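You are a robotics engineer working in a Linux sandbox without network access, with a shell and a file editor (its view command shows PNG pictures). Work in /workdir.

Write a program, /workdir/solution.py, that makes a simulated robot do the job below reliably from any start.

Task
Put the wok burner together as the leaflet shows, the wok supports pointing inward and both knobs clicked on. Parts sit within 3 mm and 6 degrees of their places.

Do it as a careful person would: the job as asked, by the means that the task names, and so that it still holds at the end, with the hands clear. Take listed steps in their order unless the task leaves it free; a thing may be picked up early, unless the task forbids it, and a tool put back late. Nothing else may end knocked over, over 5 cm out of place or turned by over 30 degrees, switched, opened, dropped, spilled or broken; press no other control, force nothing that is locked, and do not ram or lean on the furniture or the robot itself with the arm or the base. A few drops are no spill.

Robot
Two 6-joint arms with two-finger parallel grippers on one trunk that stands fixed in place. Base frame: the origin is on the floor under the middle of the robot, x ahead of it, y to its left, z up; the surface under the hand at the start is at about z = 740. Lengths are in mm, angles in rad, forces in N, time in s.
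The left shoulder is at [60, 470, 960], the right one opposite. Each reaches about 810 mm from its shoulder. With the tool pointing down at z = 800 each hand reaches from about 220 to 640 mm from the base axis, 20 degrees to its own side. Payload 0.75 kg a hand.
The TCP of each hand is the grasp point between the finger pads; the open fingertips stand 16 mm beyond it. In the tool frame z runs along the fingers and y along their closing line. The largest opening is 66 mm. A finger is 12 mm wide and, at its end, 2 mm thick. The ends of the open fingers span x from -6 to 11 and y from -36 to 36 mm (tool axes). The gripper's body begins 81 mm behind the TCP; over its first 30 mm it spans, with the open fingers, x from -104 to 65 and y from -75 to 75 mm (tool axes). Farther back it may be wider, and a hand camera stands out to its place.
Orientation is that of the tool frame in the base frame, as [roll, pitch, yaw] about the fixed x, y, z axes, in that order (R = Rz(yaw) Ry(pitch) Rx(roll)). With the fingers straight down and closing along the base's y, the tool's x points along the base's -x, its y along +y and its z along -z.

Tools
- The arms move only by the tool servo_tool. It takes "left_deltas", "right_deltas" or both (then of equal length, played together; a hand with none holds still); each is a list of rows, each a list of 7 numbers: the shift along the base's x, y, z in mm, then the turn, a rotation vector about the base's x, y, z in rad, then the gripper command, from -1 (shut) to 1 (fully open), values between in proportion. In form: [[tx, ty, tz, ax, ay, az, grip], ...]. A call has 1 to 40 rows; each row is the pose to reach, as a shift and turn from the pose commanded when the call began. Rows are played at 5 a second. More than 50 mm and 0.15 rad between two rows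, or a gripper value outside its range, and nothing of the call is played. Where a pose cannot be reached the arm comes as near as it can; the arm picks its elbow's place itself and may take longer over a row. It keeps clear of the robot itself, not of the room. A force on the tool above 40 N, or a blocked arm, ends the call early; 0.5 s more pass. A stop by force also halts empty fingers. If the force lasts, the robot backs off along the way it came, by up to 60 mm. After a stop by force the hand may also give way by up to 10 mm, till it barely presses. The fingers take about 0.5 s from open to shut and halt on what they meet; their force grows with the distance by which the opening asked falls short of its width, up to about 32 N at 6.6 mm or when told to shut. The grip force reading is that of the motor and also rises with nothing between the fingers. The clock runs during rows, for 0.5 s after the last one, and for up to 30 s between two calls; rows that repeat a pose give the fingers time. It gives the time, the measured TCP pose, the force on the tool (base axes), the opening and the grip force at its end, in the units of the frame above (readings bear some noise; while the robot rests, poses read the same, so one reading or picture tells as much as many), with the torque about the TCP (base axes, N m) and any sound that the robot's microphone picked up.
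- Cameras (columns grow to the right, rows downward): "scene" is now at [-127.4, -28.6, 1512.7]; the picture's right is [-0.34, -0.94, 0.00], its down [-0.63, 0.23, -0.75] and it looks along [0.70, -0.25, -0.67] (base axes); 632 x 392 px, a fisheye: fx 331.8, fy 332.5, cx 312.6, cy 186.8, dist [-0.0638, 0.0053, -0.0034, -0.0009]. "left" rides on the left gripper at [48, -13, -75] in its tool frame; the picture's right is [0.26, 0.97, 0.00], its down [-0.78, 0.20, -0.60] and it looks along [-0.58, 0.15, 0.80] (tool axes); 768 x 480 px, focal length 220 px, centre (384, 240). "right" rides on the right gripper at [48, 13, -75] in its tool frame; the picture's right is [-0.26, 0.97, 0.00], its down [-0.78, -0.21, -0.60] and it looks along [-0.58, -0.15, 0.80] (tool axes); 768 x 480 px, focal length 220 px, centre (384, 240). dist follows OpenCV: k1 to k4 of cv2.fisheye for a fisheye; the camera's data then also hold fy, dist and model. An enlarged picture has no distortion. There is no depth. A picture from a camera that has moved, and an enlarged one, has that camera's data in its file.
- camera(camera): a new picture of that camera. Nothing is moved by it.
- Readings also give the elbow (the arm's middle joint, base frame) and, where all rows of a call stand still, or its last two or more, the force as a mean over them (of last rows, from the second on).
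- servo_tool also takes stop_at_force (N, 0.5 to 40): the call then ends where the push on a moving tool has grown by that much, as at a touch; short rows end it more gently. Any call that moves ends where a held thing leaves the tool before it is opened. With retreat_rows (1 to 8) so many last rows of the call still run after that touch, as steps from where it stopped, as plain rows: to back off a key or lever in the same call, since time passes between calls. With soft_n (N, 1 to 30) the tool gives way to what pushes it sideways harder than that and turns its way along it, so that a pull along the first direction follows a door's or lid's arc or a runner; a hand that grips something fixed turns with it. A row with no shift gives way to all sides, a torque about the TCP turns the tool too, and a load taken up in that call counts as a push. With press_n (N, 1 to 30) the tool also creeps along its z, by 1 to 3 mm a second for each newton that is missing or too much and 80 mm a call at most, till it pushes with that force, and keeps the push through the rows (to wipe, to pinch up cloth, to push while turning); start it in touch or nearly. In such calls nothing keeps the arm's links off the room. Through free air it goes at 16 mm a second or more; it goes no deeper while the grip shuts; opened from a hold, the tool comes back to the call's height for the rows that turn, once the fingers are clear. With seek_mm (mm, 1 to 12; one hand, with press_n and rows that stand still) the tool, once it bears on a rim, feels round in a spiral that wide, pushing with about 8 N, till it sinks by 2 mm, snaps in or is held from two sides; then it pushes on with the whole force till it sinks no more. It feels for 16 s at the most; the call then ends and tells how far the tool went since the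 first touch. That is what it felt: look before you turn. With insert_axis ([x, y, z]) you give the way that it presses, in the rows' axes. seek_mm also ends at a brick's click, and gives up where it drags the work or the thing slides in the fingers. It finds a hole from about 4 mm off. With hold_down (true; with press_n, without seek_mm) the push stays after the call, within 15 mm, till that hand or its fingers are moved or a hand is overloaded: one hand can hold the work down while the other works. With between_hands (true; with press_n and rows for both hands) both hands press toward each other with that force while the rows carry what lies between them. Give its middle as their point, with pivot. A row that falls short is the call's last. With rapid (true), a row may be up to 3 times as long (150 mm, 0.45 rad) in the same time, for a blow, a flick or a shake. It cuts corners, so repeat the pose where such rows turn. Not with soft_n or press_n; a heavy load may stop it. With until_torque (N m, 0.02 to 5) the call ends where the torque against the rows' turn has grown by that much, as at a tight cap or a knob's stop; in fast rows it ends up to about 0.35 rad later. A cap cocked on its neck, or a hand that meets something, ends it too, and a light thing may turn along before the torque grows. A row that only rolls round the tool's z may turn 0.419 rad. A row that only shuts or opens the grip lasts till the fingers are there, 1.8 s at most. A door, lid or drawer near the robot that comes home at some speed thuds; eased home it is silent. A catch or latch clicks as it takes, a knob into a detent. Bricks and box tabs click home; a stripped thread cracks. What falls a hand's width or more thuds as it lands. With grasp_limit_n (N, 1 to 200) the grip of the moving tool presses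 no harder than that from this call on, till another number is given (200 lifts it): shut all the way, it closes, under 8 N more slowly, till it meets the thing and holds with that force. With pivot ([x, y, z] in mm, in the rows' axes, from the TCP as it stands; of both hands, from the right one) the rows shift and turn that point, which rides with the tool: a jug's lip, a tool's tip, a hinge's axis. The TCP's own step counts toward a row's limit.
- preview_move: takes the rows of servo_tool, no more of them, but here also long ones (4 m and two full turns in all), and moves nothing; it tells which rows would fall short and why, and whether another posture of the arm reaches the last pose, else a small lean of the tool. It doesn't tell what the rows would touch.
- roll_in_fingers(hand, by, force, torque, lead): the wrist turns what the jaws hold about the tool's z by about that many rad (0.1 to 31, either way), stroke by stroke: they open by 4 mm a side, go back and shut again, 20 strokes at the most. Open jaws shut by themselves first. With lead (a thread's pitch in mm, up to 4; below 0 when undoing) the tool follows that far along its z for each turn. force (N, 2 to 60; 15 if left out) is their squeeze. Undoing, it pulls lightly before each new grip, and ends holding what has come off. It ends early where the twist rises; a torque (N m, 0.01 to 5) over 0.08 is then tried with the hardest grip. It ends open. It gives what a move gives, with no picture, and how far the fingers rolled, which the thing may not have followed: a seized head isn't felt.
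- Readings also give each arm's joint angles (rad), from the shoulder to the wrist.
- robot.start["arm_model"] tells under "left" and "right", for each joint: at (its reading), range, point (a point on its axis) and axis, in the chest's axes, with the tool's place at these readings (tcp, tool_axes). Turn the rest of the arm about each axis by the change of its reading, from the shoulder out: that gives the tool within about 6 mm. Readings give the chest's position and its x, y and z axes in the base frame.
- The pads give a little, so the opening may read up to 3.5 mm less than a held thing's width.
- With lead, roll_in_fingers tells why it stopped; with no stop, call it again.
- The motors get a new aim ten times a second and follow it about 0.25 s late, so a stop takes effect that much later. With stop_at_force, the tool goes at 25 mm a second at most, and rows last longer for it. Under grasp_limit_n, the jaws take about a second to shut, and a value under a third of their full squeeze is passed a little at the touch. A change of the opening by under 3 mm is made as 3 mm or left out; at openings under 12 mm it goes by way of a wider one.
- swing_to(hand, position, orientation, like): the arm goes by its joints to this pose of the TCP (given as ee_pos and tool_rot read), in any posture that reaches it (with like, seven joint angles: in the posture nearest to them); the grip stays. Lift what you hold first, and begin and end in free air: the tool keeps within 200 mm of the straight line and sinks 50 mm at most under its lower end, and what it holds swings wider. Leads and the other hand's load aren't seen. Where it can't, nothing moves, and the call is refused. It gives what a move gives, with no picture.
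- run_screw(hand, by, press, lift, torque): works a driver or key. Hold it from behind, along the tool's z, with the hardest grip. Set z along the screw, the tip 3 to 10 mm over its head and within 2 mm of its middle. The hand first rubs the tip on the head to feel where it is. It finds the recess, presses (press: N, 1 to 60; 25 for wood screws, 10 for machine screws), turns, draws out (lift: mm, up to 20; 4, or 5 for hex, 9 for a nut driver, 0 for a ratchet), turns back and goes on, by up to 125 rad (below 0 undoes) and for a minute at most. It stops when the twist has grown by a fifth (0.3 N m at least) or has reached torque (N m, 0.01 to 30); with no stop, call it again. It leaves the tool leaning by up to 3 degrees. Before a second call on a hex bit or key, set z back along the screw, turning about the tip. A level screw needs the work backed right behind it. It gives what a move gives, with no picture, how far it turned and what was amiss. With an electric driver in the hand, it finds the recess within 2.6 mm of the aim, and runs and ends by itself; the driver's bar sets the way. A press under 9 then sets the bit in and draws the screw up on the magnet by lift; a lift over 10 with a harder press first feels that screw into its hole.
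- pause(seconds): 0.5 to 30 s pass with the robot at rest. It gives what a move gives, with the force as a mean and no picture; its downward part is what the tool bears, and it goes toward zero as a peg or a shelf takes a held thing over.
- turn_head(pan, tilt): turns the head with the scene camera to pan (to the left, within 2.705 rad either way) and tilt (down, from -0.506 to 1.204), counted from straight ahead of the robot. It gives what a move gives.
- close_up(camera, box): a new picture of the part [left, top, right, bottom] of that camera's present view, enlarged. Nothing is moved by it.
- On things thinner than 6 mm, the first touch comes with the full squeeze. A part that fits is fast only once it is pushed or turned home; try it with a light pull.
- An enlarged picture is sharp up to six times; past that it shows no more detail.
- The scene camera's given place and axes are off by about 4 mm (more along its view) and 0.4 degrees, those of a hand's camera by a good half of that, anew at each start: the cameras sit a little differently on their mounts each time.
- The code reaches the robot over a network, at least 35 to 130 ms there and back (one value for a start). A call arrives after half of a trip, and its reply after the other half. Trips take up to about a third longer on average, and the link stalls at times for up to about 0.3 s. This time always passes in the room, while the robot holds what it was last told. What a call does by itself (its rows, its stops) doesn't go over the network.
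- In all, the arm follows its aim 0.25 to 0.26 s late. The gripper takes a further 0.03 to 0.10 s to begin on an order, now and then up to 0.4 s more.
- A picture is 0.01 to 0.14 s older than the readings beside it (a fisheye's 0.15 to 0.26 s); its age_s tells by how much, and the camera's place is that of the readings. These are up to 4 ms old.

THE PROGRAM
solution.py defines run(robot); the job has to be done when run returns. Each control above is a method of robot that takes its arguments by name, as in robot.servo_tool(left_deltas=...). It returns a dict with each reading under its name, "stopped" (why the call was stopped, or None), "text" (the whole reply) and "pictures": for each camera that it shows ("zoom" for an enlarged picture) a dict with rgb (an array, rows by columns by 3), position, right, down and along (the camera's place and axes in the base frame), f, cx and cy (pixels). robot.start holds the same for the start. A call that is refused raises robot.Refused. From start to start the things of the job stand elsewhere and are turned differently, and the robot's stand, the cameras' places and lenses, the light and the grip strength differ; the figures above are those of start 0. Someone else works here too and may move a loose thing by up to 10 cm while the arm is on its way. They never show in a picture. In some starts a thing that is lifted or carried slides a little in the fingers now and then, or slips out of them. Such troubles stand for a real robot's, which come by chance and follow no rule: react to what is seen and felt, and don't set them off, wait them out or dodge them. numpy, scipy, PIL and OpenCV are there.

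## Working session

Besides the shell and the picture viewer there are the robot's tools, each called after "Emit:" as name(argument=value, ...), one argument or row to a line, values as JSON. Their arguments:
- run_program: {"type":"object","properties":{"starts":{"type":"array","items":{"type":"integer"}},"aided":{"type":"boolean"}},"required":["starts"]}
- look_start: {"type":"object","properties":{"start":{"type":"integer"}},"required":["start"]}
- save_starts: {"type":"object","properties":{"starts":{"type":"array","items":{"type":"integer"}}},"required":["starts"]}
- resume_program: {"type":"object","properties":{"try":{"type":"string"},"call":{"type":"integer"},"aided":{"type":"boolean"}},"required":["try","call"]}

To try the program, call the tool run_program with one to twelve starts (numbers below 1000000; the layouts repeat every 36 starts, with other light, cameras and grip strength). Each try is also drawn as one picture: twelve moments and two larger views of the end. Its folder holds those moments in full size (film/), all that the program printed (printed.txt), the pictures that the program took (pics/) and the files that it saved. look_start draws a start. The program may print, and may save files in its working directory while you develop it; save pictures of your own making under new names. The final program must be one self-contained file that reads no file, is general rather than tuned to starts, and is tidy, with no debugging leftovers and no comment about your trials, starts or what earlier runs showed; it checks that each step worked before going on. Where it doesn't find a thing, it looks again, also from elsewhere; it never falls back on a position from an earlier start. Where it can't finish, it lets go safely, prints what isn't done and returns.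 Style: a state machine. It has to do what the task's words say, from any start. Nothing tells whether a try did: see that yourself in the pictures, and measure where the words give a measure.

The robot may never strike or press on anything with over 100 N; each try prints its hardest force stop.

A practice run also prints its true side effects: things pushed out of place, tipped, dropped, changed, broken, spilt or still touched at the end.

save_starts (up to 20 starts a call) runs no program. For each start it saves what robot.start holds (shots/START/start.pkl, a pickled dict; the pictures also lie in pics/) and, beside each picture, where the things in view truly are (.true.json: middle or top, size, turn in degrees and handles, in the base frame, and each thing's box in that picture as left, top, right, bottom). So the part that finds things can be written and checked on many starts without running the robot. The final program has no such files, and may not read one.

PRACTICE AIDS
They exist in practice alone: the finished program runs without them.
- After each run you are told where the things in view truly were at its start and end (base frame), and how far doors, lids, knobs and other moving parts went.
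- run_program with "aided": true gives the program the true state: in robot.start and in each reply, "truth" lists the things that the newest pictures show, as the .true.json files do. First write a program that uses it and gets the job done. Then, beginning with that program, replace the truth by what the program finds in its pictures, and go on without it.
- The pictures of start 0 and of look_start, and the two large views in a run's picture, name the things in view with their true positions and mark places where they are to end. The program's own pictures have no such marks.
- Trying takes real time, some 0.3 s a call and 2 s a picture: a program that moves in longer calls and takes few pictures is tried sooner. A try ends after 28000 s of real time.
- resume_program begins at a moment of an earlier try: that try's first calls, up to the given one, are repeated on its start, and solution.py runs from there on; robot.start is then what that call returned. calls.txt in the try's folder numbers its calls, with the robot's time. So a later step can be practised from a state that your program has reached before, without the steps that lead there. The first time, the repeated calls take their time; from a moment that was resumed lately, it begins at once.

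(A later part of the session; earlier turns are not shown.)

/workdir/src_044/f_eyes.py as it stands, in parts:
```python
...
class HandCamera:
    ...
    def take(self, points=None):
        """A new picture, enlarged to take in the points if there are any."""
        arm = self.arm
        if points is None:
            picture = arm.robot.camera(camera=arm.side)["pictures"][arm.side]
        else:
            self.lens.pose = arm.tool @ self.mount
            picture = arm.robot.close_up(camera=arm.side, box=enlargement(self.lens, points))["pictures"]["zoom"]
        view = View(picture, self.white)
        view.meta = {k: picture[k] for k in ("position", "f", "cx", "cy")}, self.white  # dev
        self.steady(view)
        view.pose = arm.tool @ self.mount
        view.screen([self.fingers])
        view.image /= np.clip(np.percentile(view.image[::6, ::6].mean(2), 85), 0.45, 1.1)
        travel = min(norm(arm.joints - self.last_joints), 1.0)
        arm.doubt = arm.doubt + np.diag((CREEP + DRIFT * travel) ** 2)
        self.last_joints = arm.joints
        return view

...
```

View /workdir/v/e1.jpg

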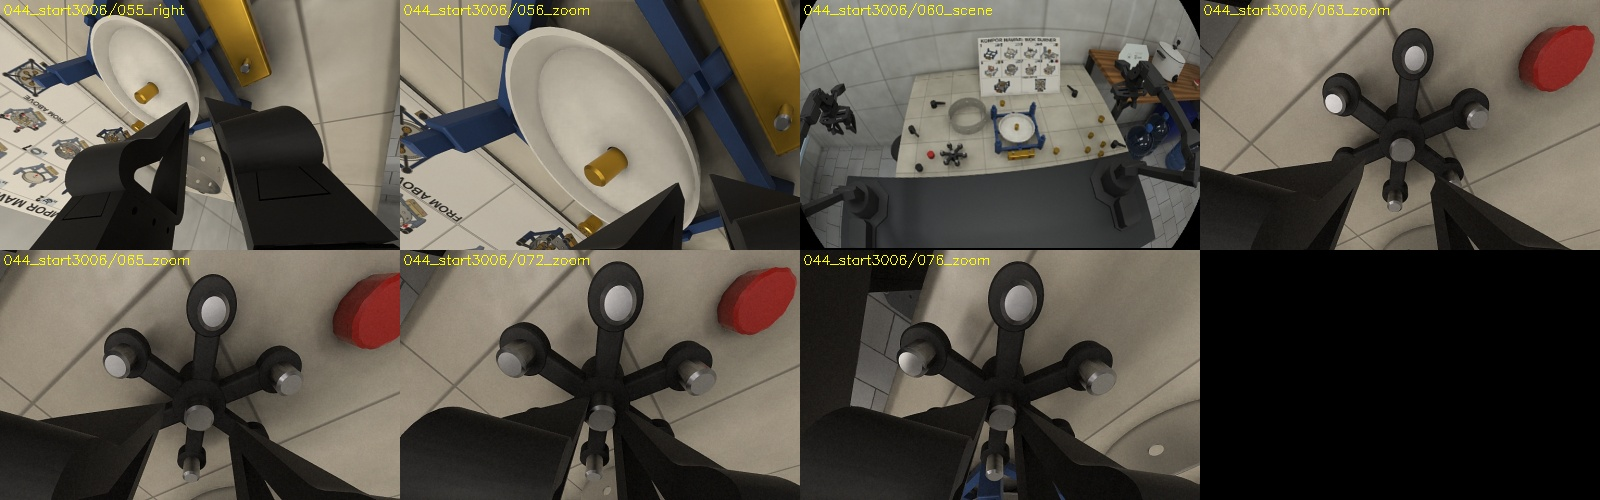

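View /workdir/v/e2.jpg

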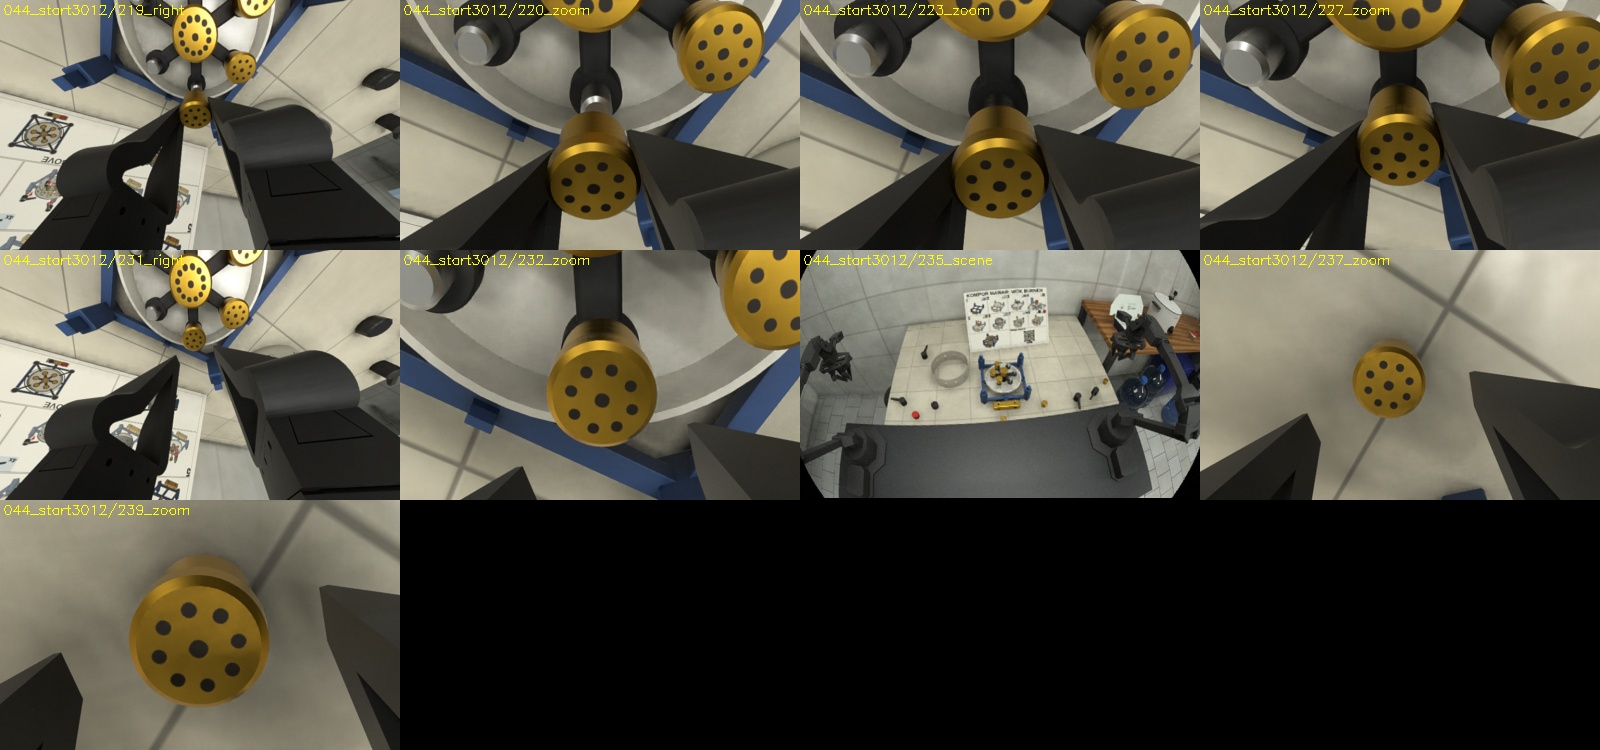

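View /workdir/v/e3.jpg

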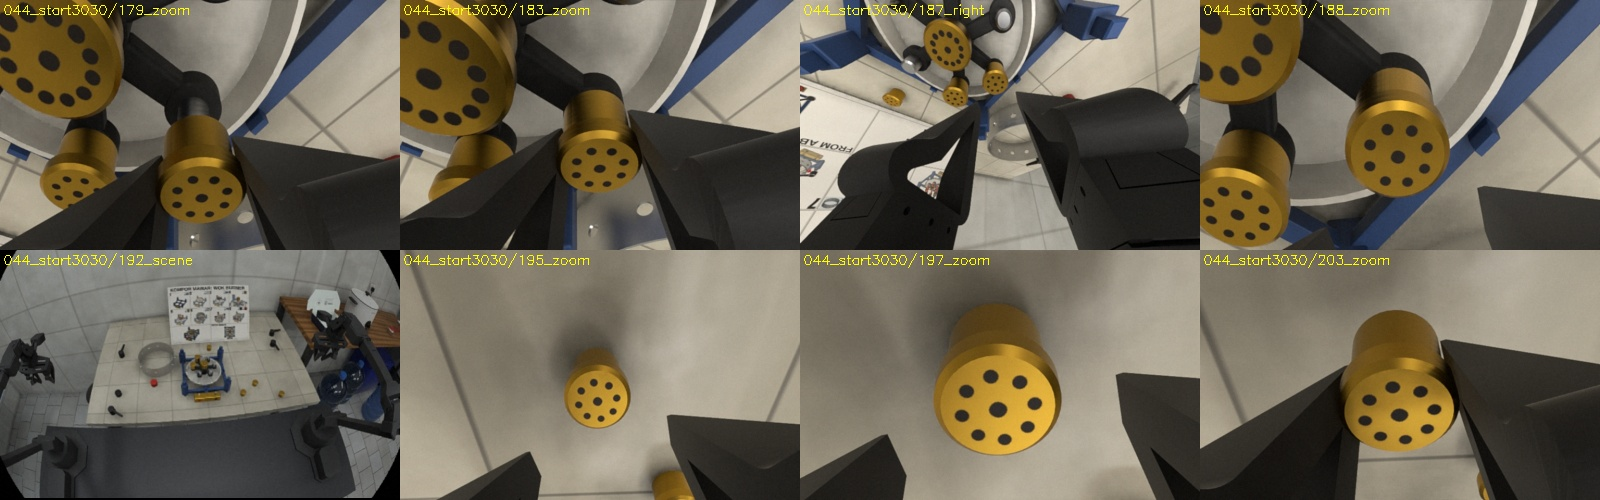

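View /workdir/v/e4.jpg

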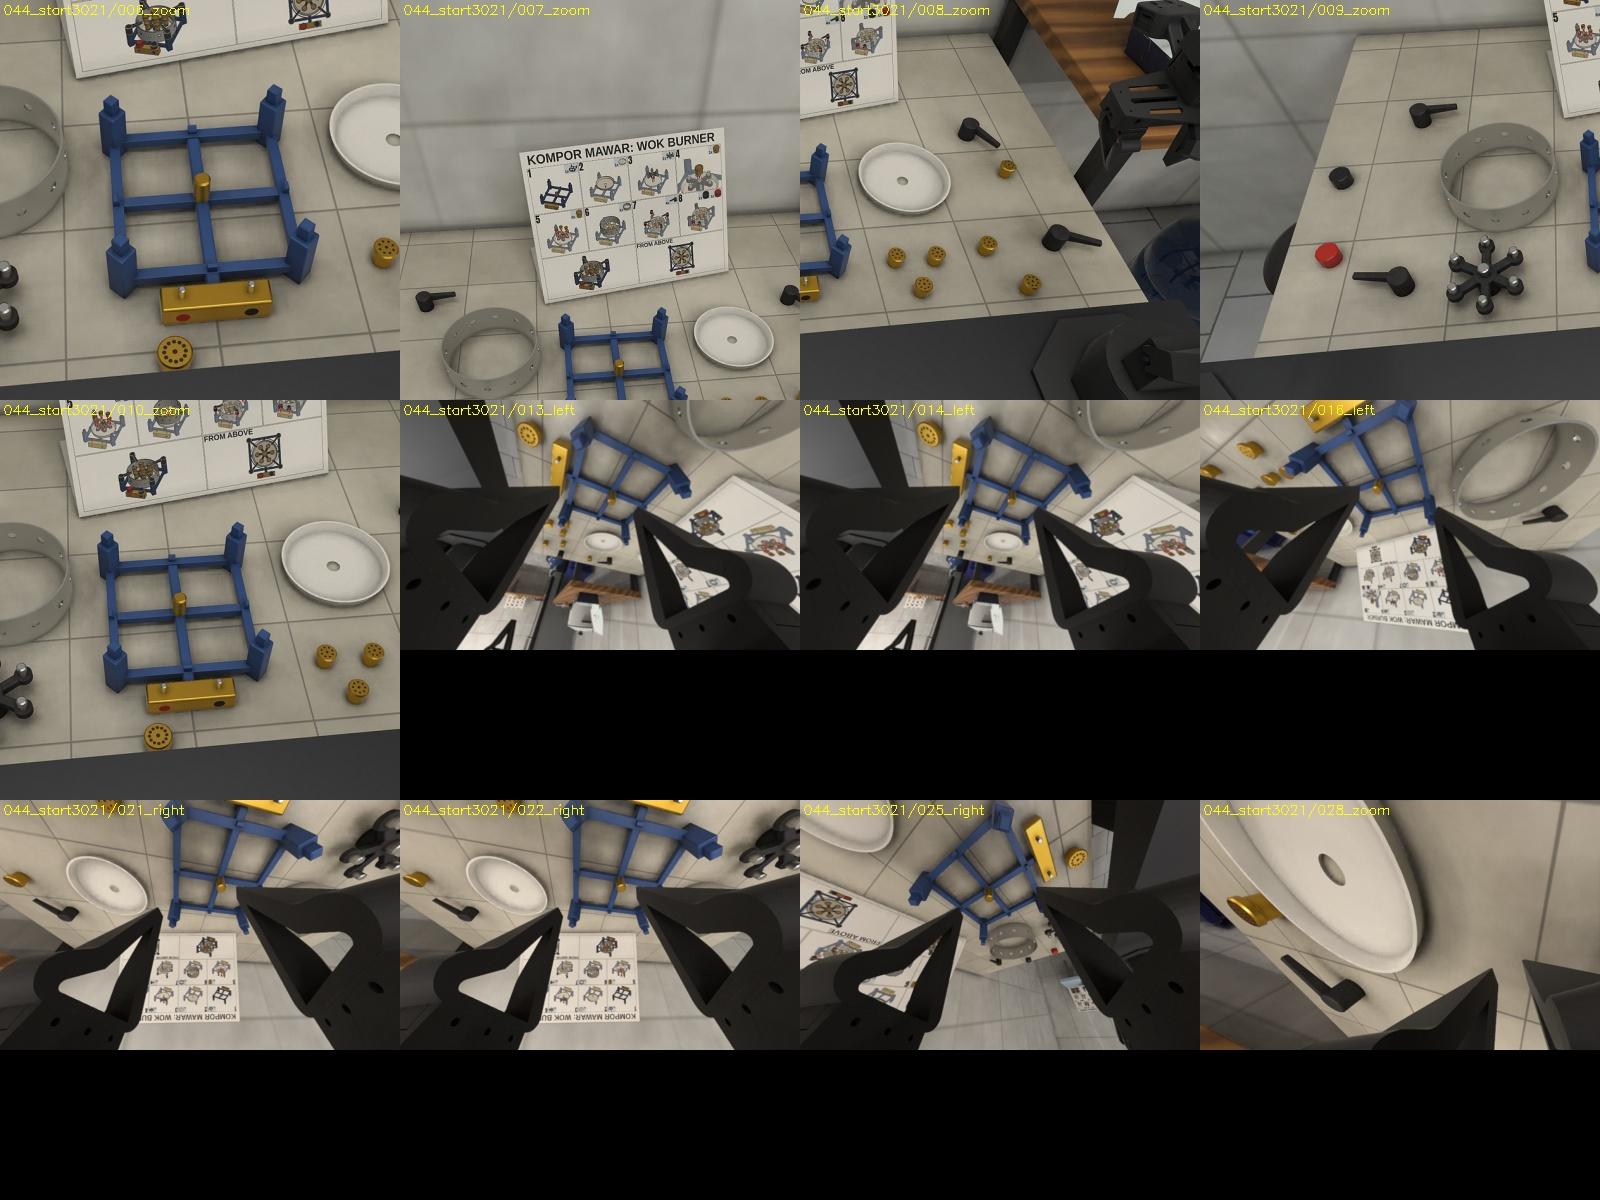

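```bash
cd /workdir && cat > ev.py <<'E'
import sys,glob,os,cv2,numpy as np
out=sys.argv[1]; rows=[]
for spec in sys.argv[2:]:
    run,call,before,after=spec.split(':'); call,before,after=int(call),int(before),int(after)
    L=[l.split() for l in open(f'runs/044_start{run}/calls.txt')]
    pc=[int(l[0]) for l in L if l[3] in('camera','close_up')]
    fs=[f for f in sorted(glob.glob(f'runs/044_start{run}/pics/*.png')) if not os.path.basename(f).startswith('000')]
    assert len(pc)==len(fs),(len(pc),len(fs))
    k=next(i for i,c in enumerate(pc) if c>=call)
    for c,f in list(zip(pc,fs))[k-before:k+after]:
        im=cv2.imread(f); s=min(400/im.shape[1],300/im.shape[0]); im=cv2.resize(im,None,fx=s,fy=s,interpolation=cv2.INTER_AREA)
        t=np.zeros((300,400,3),np.uint8); t[:im.shape[0],:im.shape[1]]=im
        cv2.putText(t,f'{run} call {c}',(3,16),0,0.55,(0,255,255),1); rows.append(t)
    while len(rows)%4: rows.append(np.zeros((300,400,3),np.uint8))
cv2.imwrite(out,np.vstack([np.hstack(rows[i:i+4]) for i in range(0,len(rows),4)]))
E
python3 ev.py v/e1.jpg 3006:76:5:3 3012:240:5:3; python3 ev.py v/e2.jpg 3030:199:5:3 3021:26:1:3 3015:613:2:2; python3 ev.py v/e3.jpg 3018:308:5:3 3018:375:5:3; python3 ev.py v/e4.jpg 3024:446:5:3 3024:460:5:3; sed -n 294,312p runs/044_start3018/calls.txt | tr '\n' ';'; echo; sed -n 430,447p runs/044_start3024/calls.txt | tr '\n' ';'; echo; sed -n 615,647p runs/044_start3024/calls.txt | tr '\n' ';'
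```

```text
294 549.0 s servo_tool;295 550.8 s servo_tool;296 552.1 s servo_tool;297 552.2 s close_up;298 554.2 s servo_tool;299 556.8 s servo_tool;300 557.6 s swing_to;301 560.2 s servo_tool;302 561.0 s swing_to;303 561.8 s servo_tool;304 563.1 s servo_tool;305 565.1 s servo_tool;306 568.7 s servo_tool;307 569.5 s swing_to;308 569.5 s close_up;309 569.6 s close_up;310 569.8 s close_up;311 603.5 s servo_tool;312 603.6 s close_up;
430 772.3 s servo_tool;431 773.4 s servo_tool;432 774.8 s servo_tool;433 776.6 s servo_tool;434 778.1 s servo_tool;435 778.3 s close_up;436 779.5 s servo_tool;437 782.2 s servo_tool;438 783.0 s swing_to;439 785.7 s servo_tool;440 786.6 s swing_to;441 787.4 s servo_tool;442 788.9 s servo_tool;443 791.0 s servo_tool;444 794.7 s servo_tool;445 795.6 s swing_to;446 795.7 s close_up;447 795.9 s close_up;
615 1160.5 s close_up;616 1162.4 s servo_tool;617 1162.5 s close_up;618 1164.2 s servo_tool;619 1165.4 s servo_tool;620 1166.7 s servo_tool;621 1167.9 s servo_tool;622 1168.0 s close_up;623 1169.2 s servo_tool;624 1170.4 s servo_tool;625 1172.5 s servo_tool;626 1172.6 s camera;627 1172.9 s close_up;628 1174.7 s servo_tool;629 1177.3 s servo_tool;630 1178.1 s servo_tool;631 1179.4 s servo_tool;632 1180.8 s servo_tool;633 1182.3 s servo_tool;634 1184.0 s servo_tool;635 1184.8 s swing_to;636 1187.5 s servo_tool;637 1188.3 s swing_to;638 1194.6 s servo_tool;639 1195.5 s swing_to;640 1199.5 s servo_tool;641 1199.6 s camera;642 1200.3 s camera;643 1200.7 s close_up;644 1204.8 s servo_tool;645 1205.7 s swing_to;646 1205.9 s camera;647 1206.1 s close_up;
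```

View /workdir/v/e1.jpg

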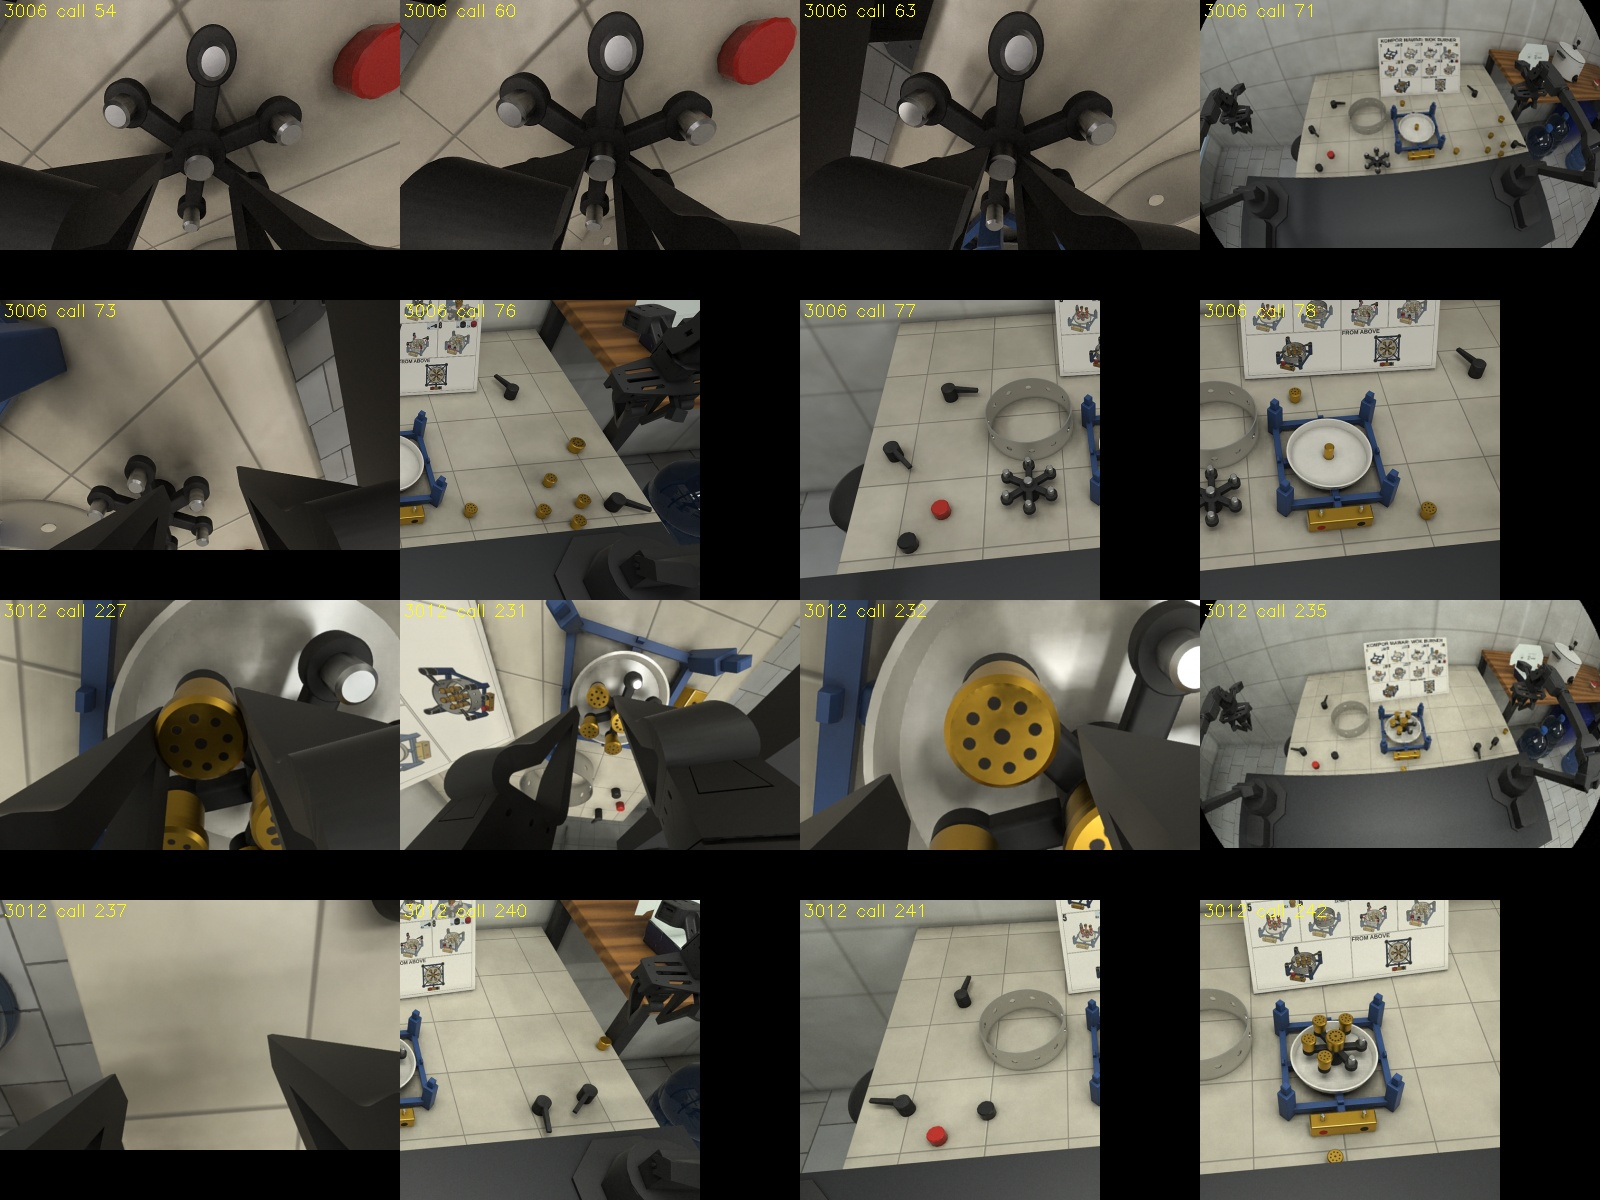

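View /workdir/v/e2.jpg

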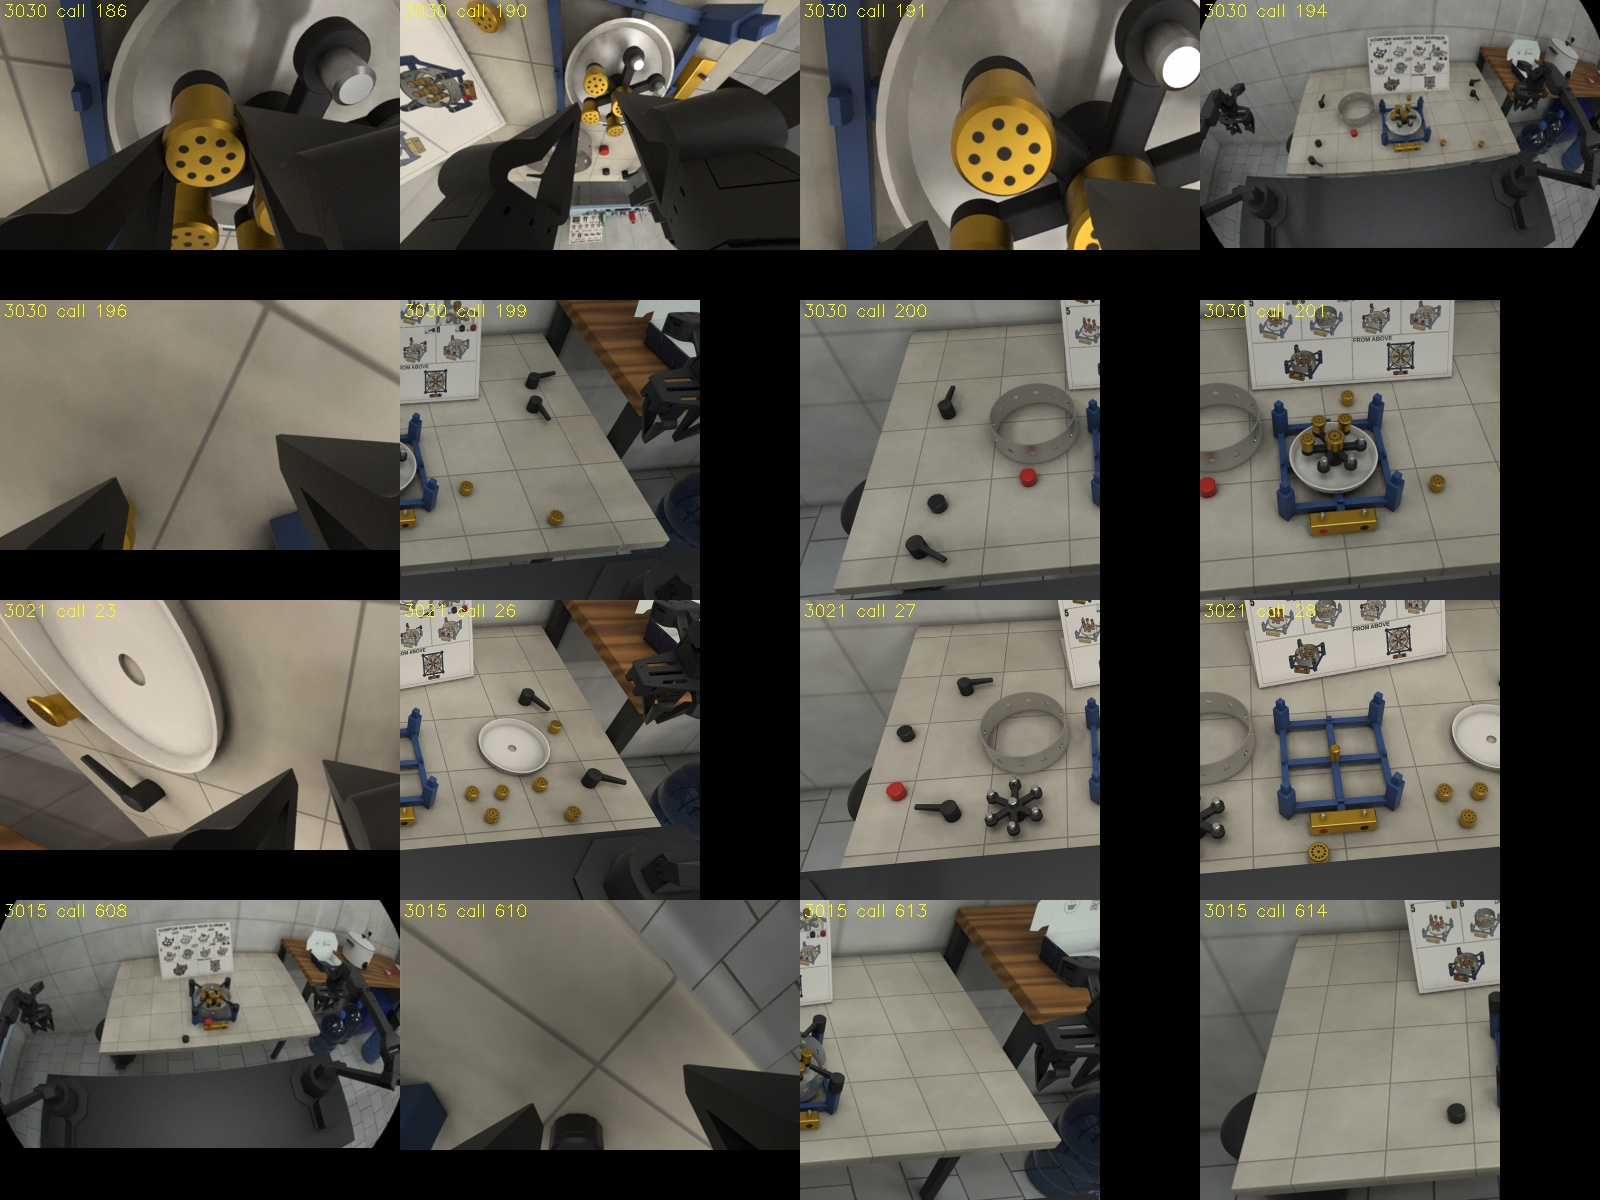

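View /workdir/v/e3.jpg

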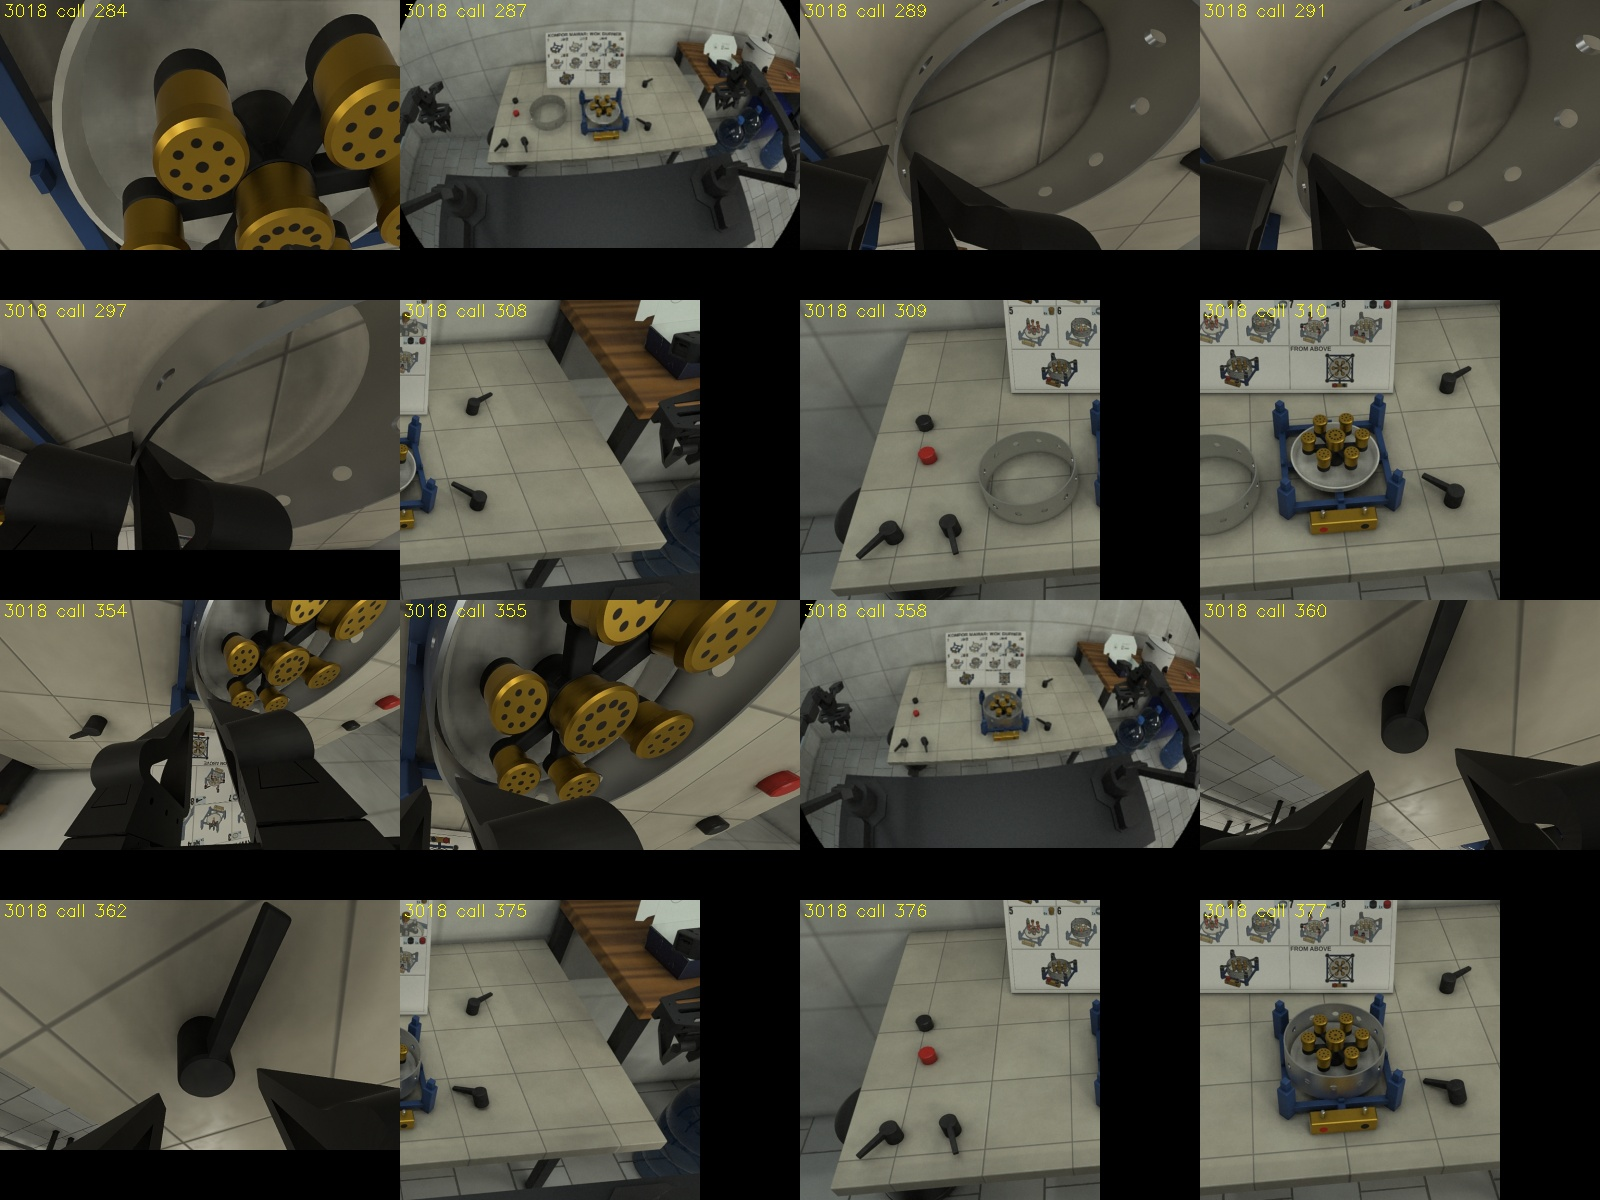

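View /workdir/v/e4.jpg

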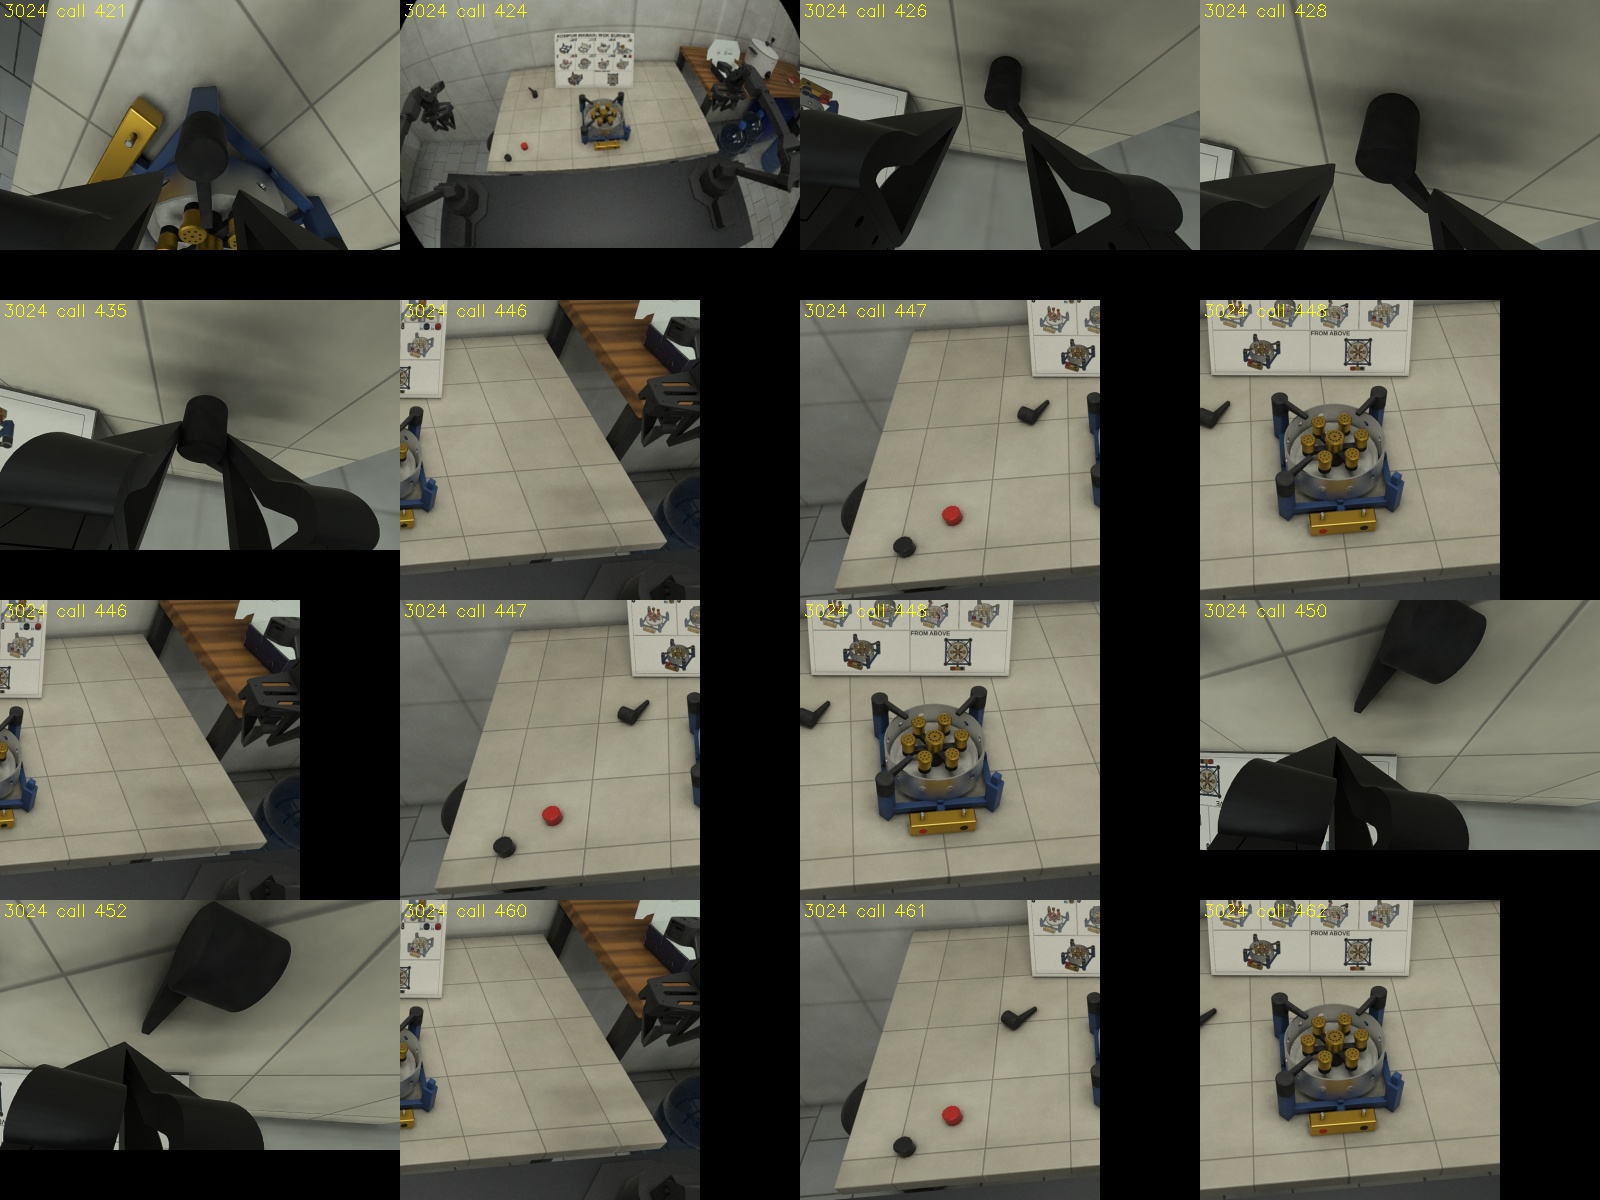

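```bash
cd /workdir && python3 - <<'E'
import glob,cv2,numpy as np
rows=[]
for r in sorted(glob.glob('runs/044_*')):
    f=sorted(glob.glob(r+'/pics/*.png'))[-1]
    im=cv2.resize(cv2.imread(f),(400,400),interpolation=cv2.INTER_AREA); cv2.putText(im,r[-4:],(3,18),0,0.6,(0,255,255),2); rows.append(im)
cv2.imwrite('v/e1.jpg',np.vstack([np.hstack(rows[i:i+4]) for i in range(0,12,4)]))
E
python3 ev.py v/e2.jpg 3024:635:4:4; cmp solution.py final_044.py && cmp solution.py runs/044_start3033/solution.py && echo same
```

```text
same
```

View /workdir/v/e1.jpg

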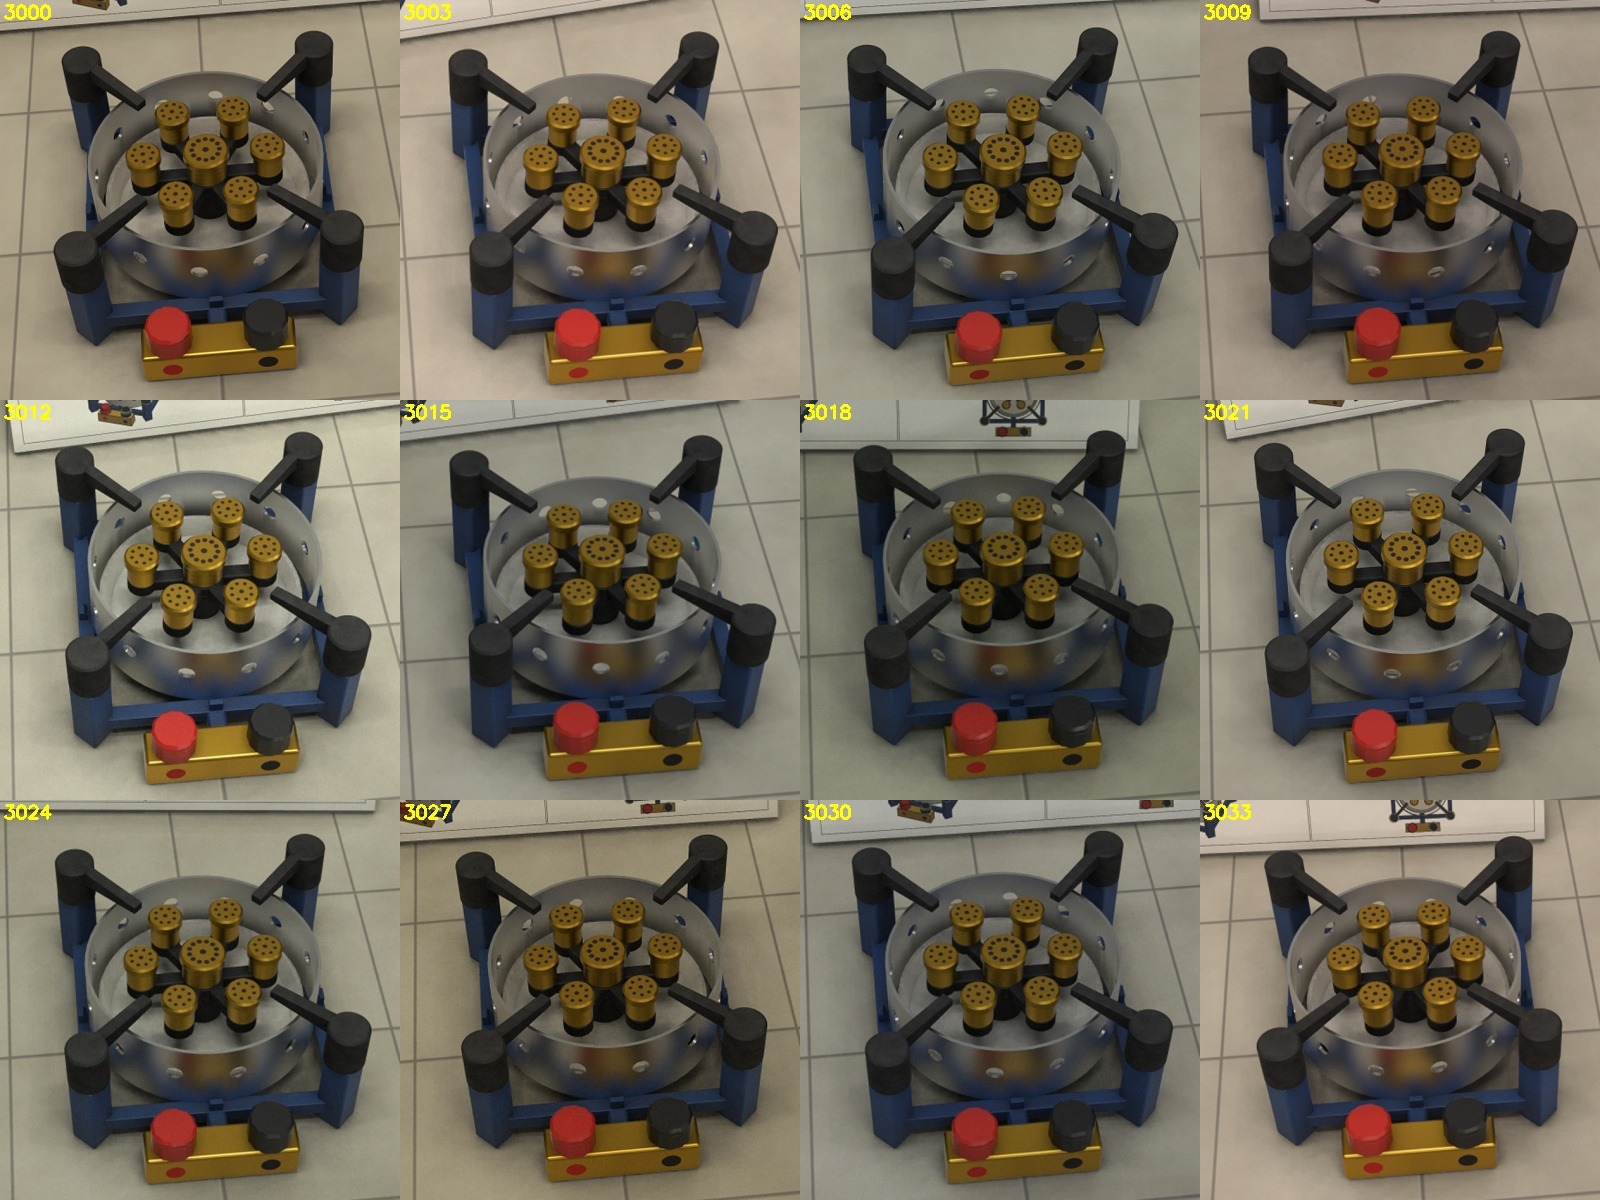

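View /workdir/v/e2.jpg

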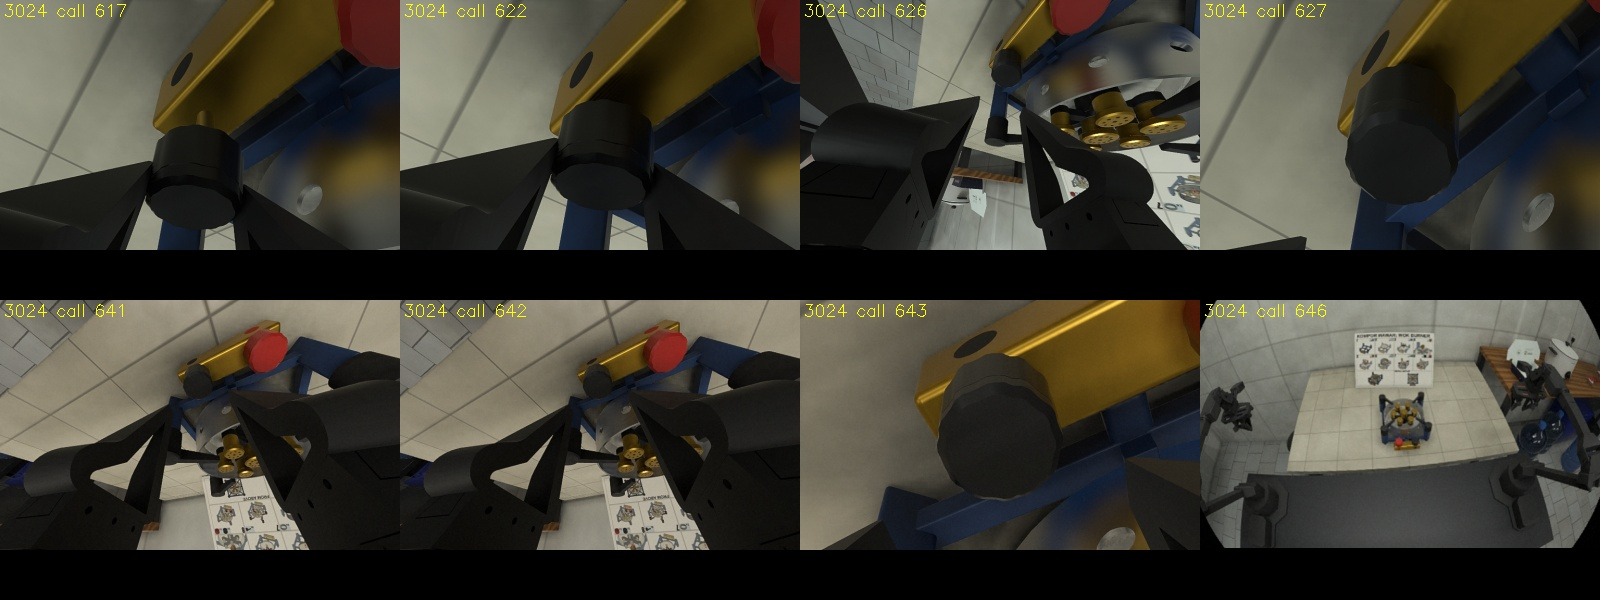

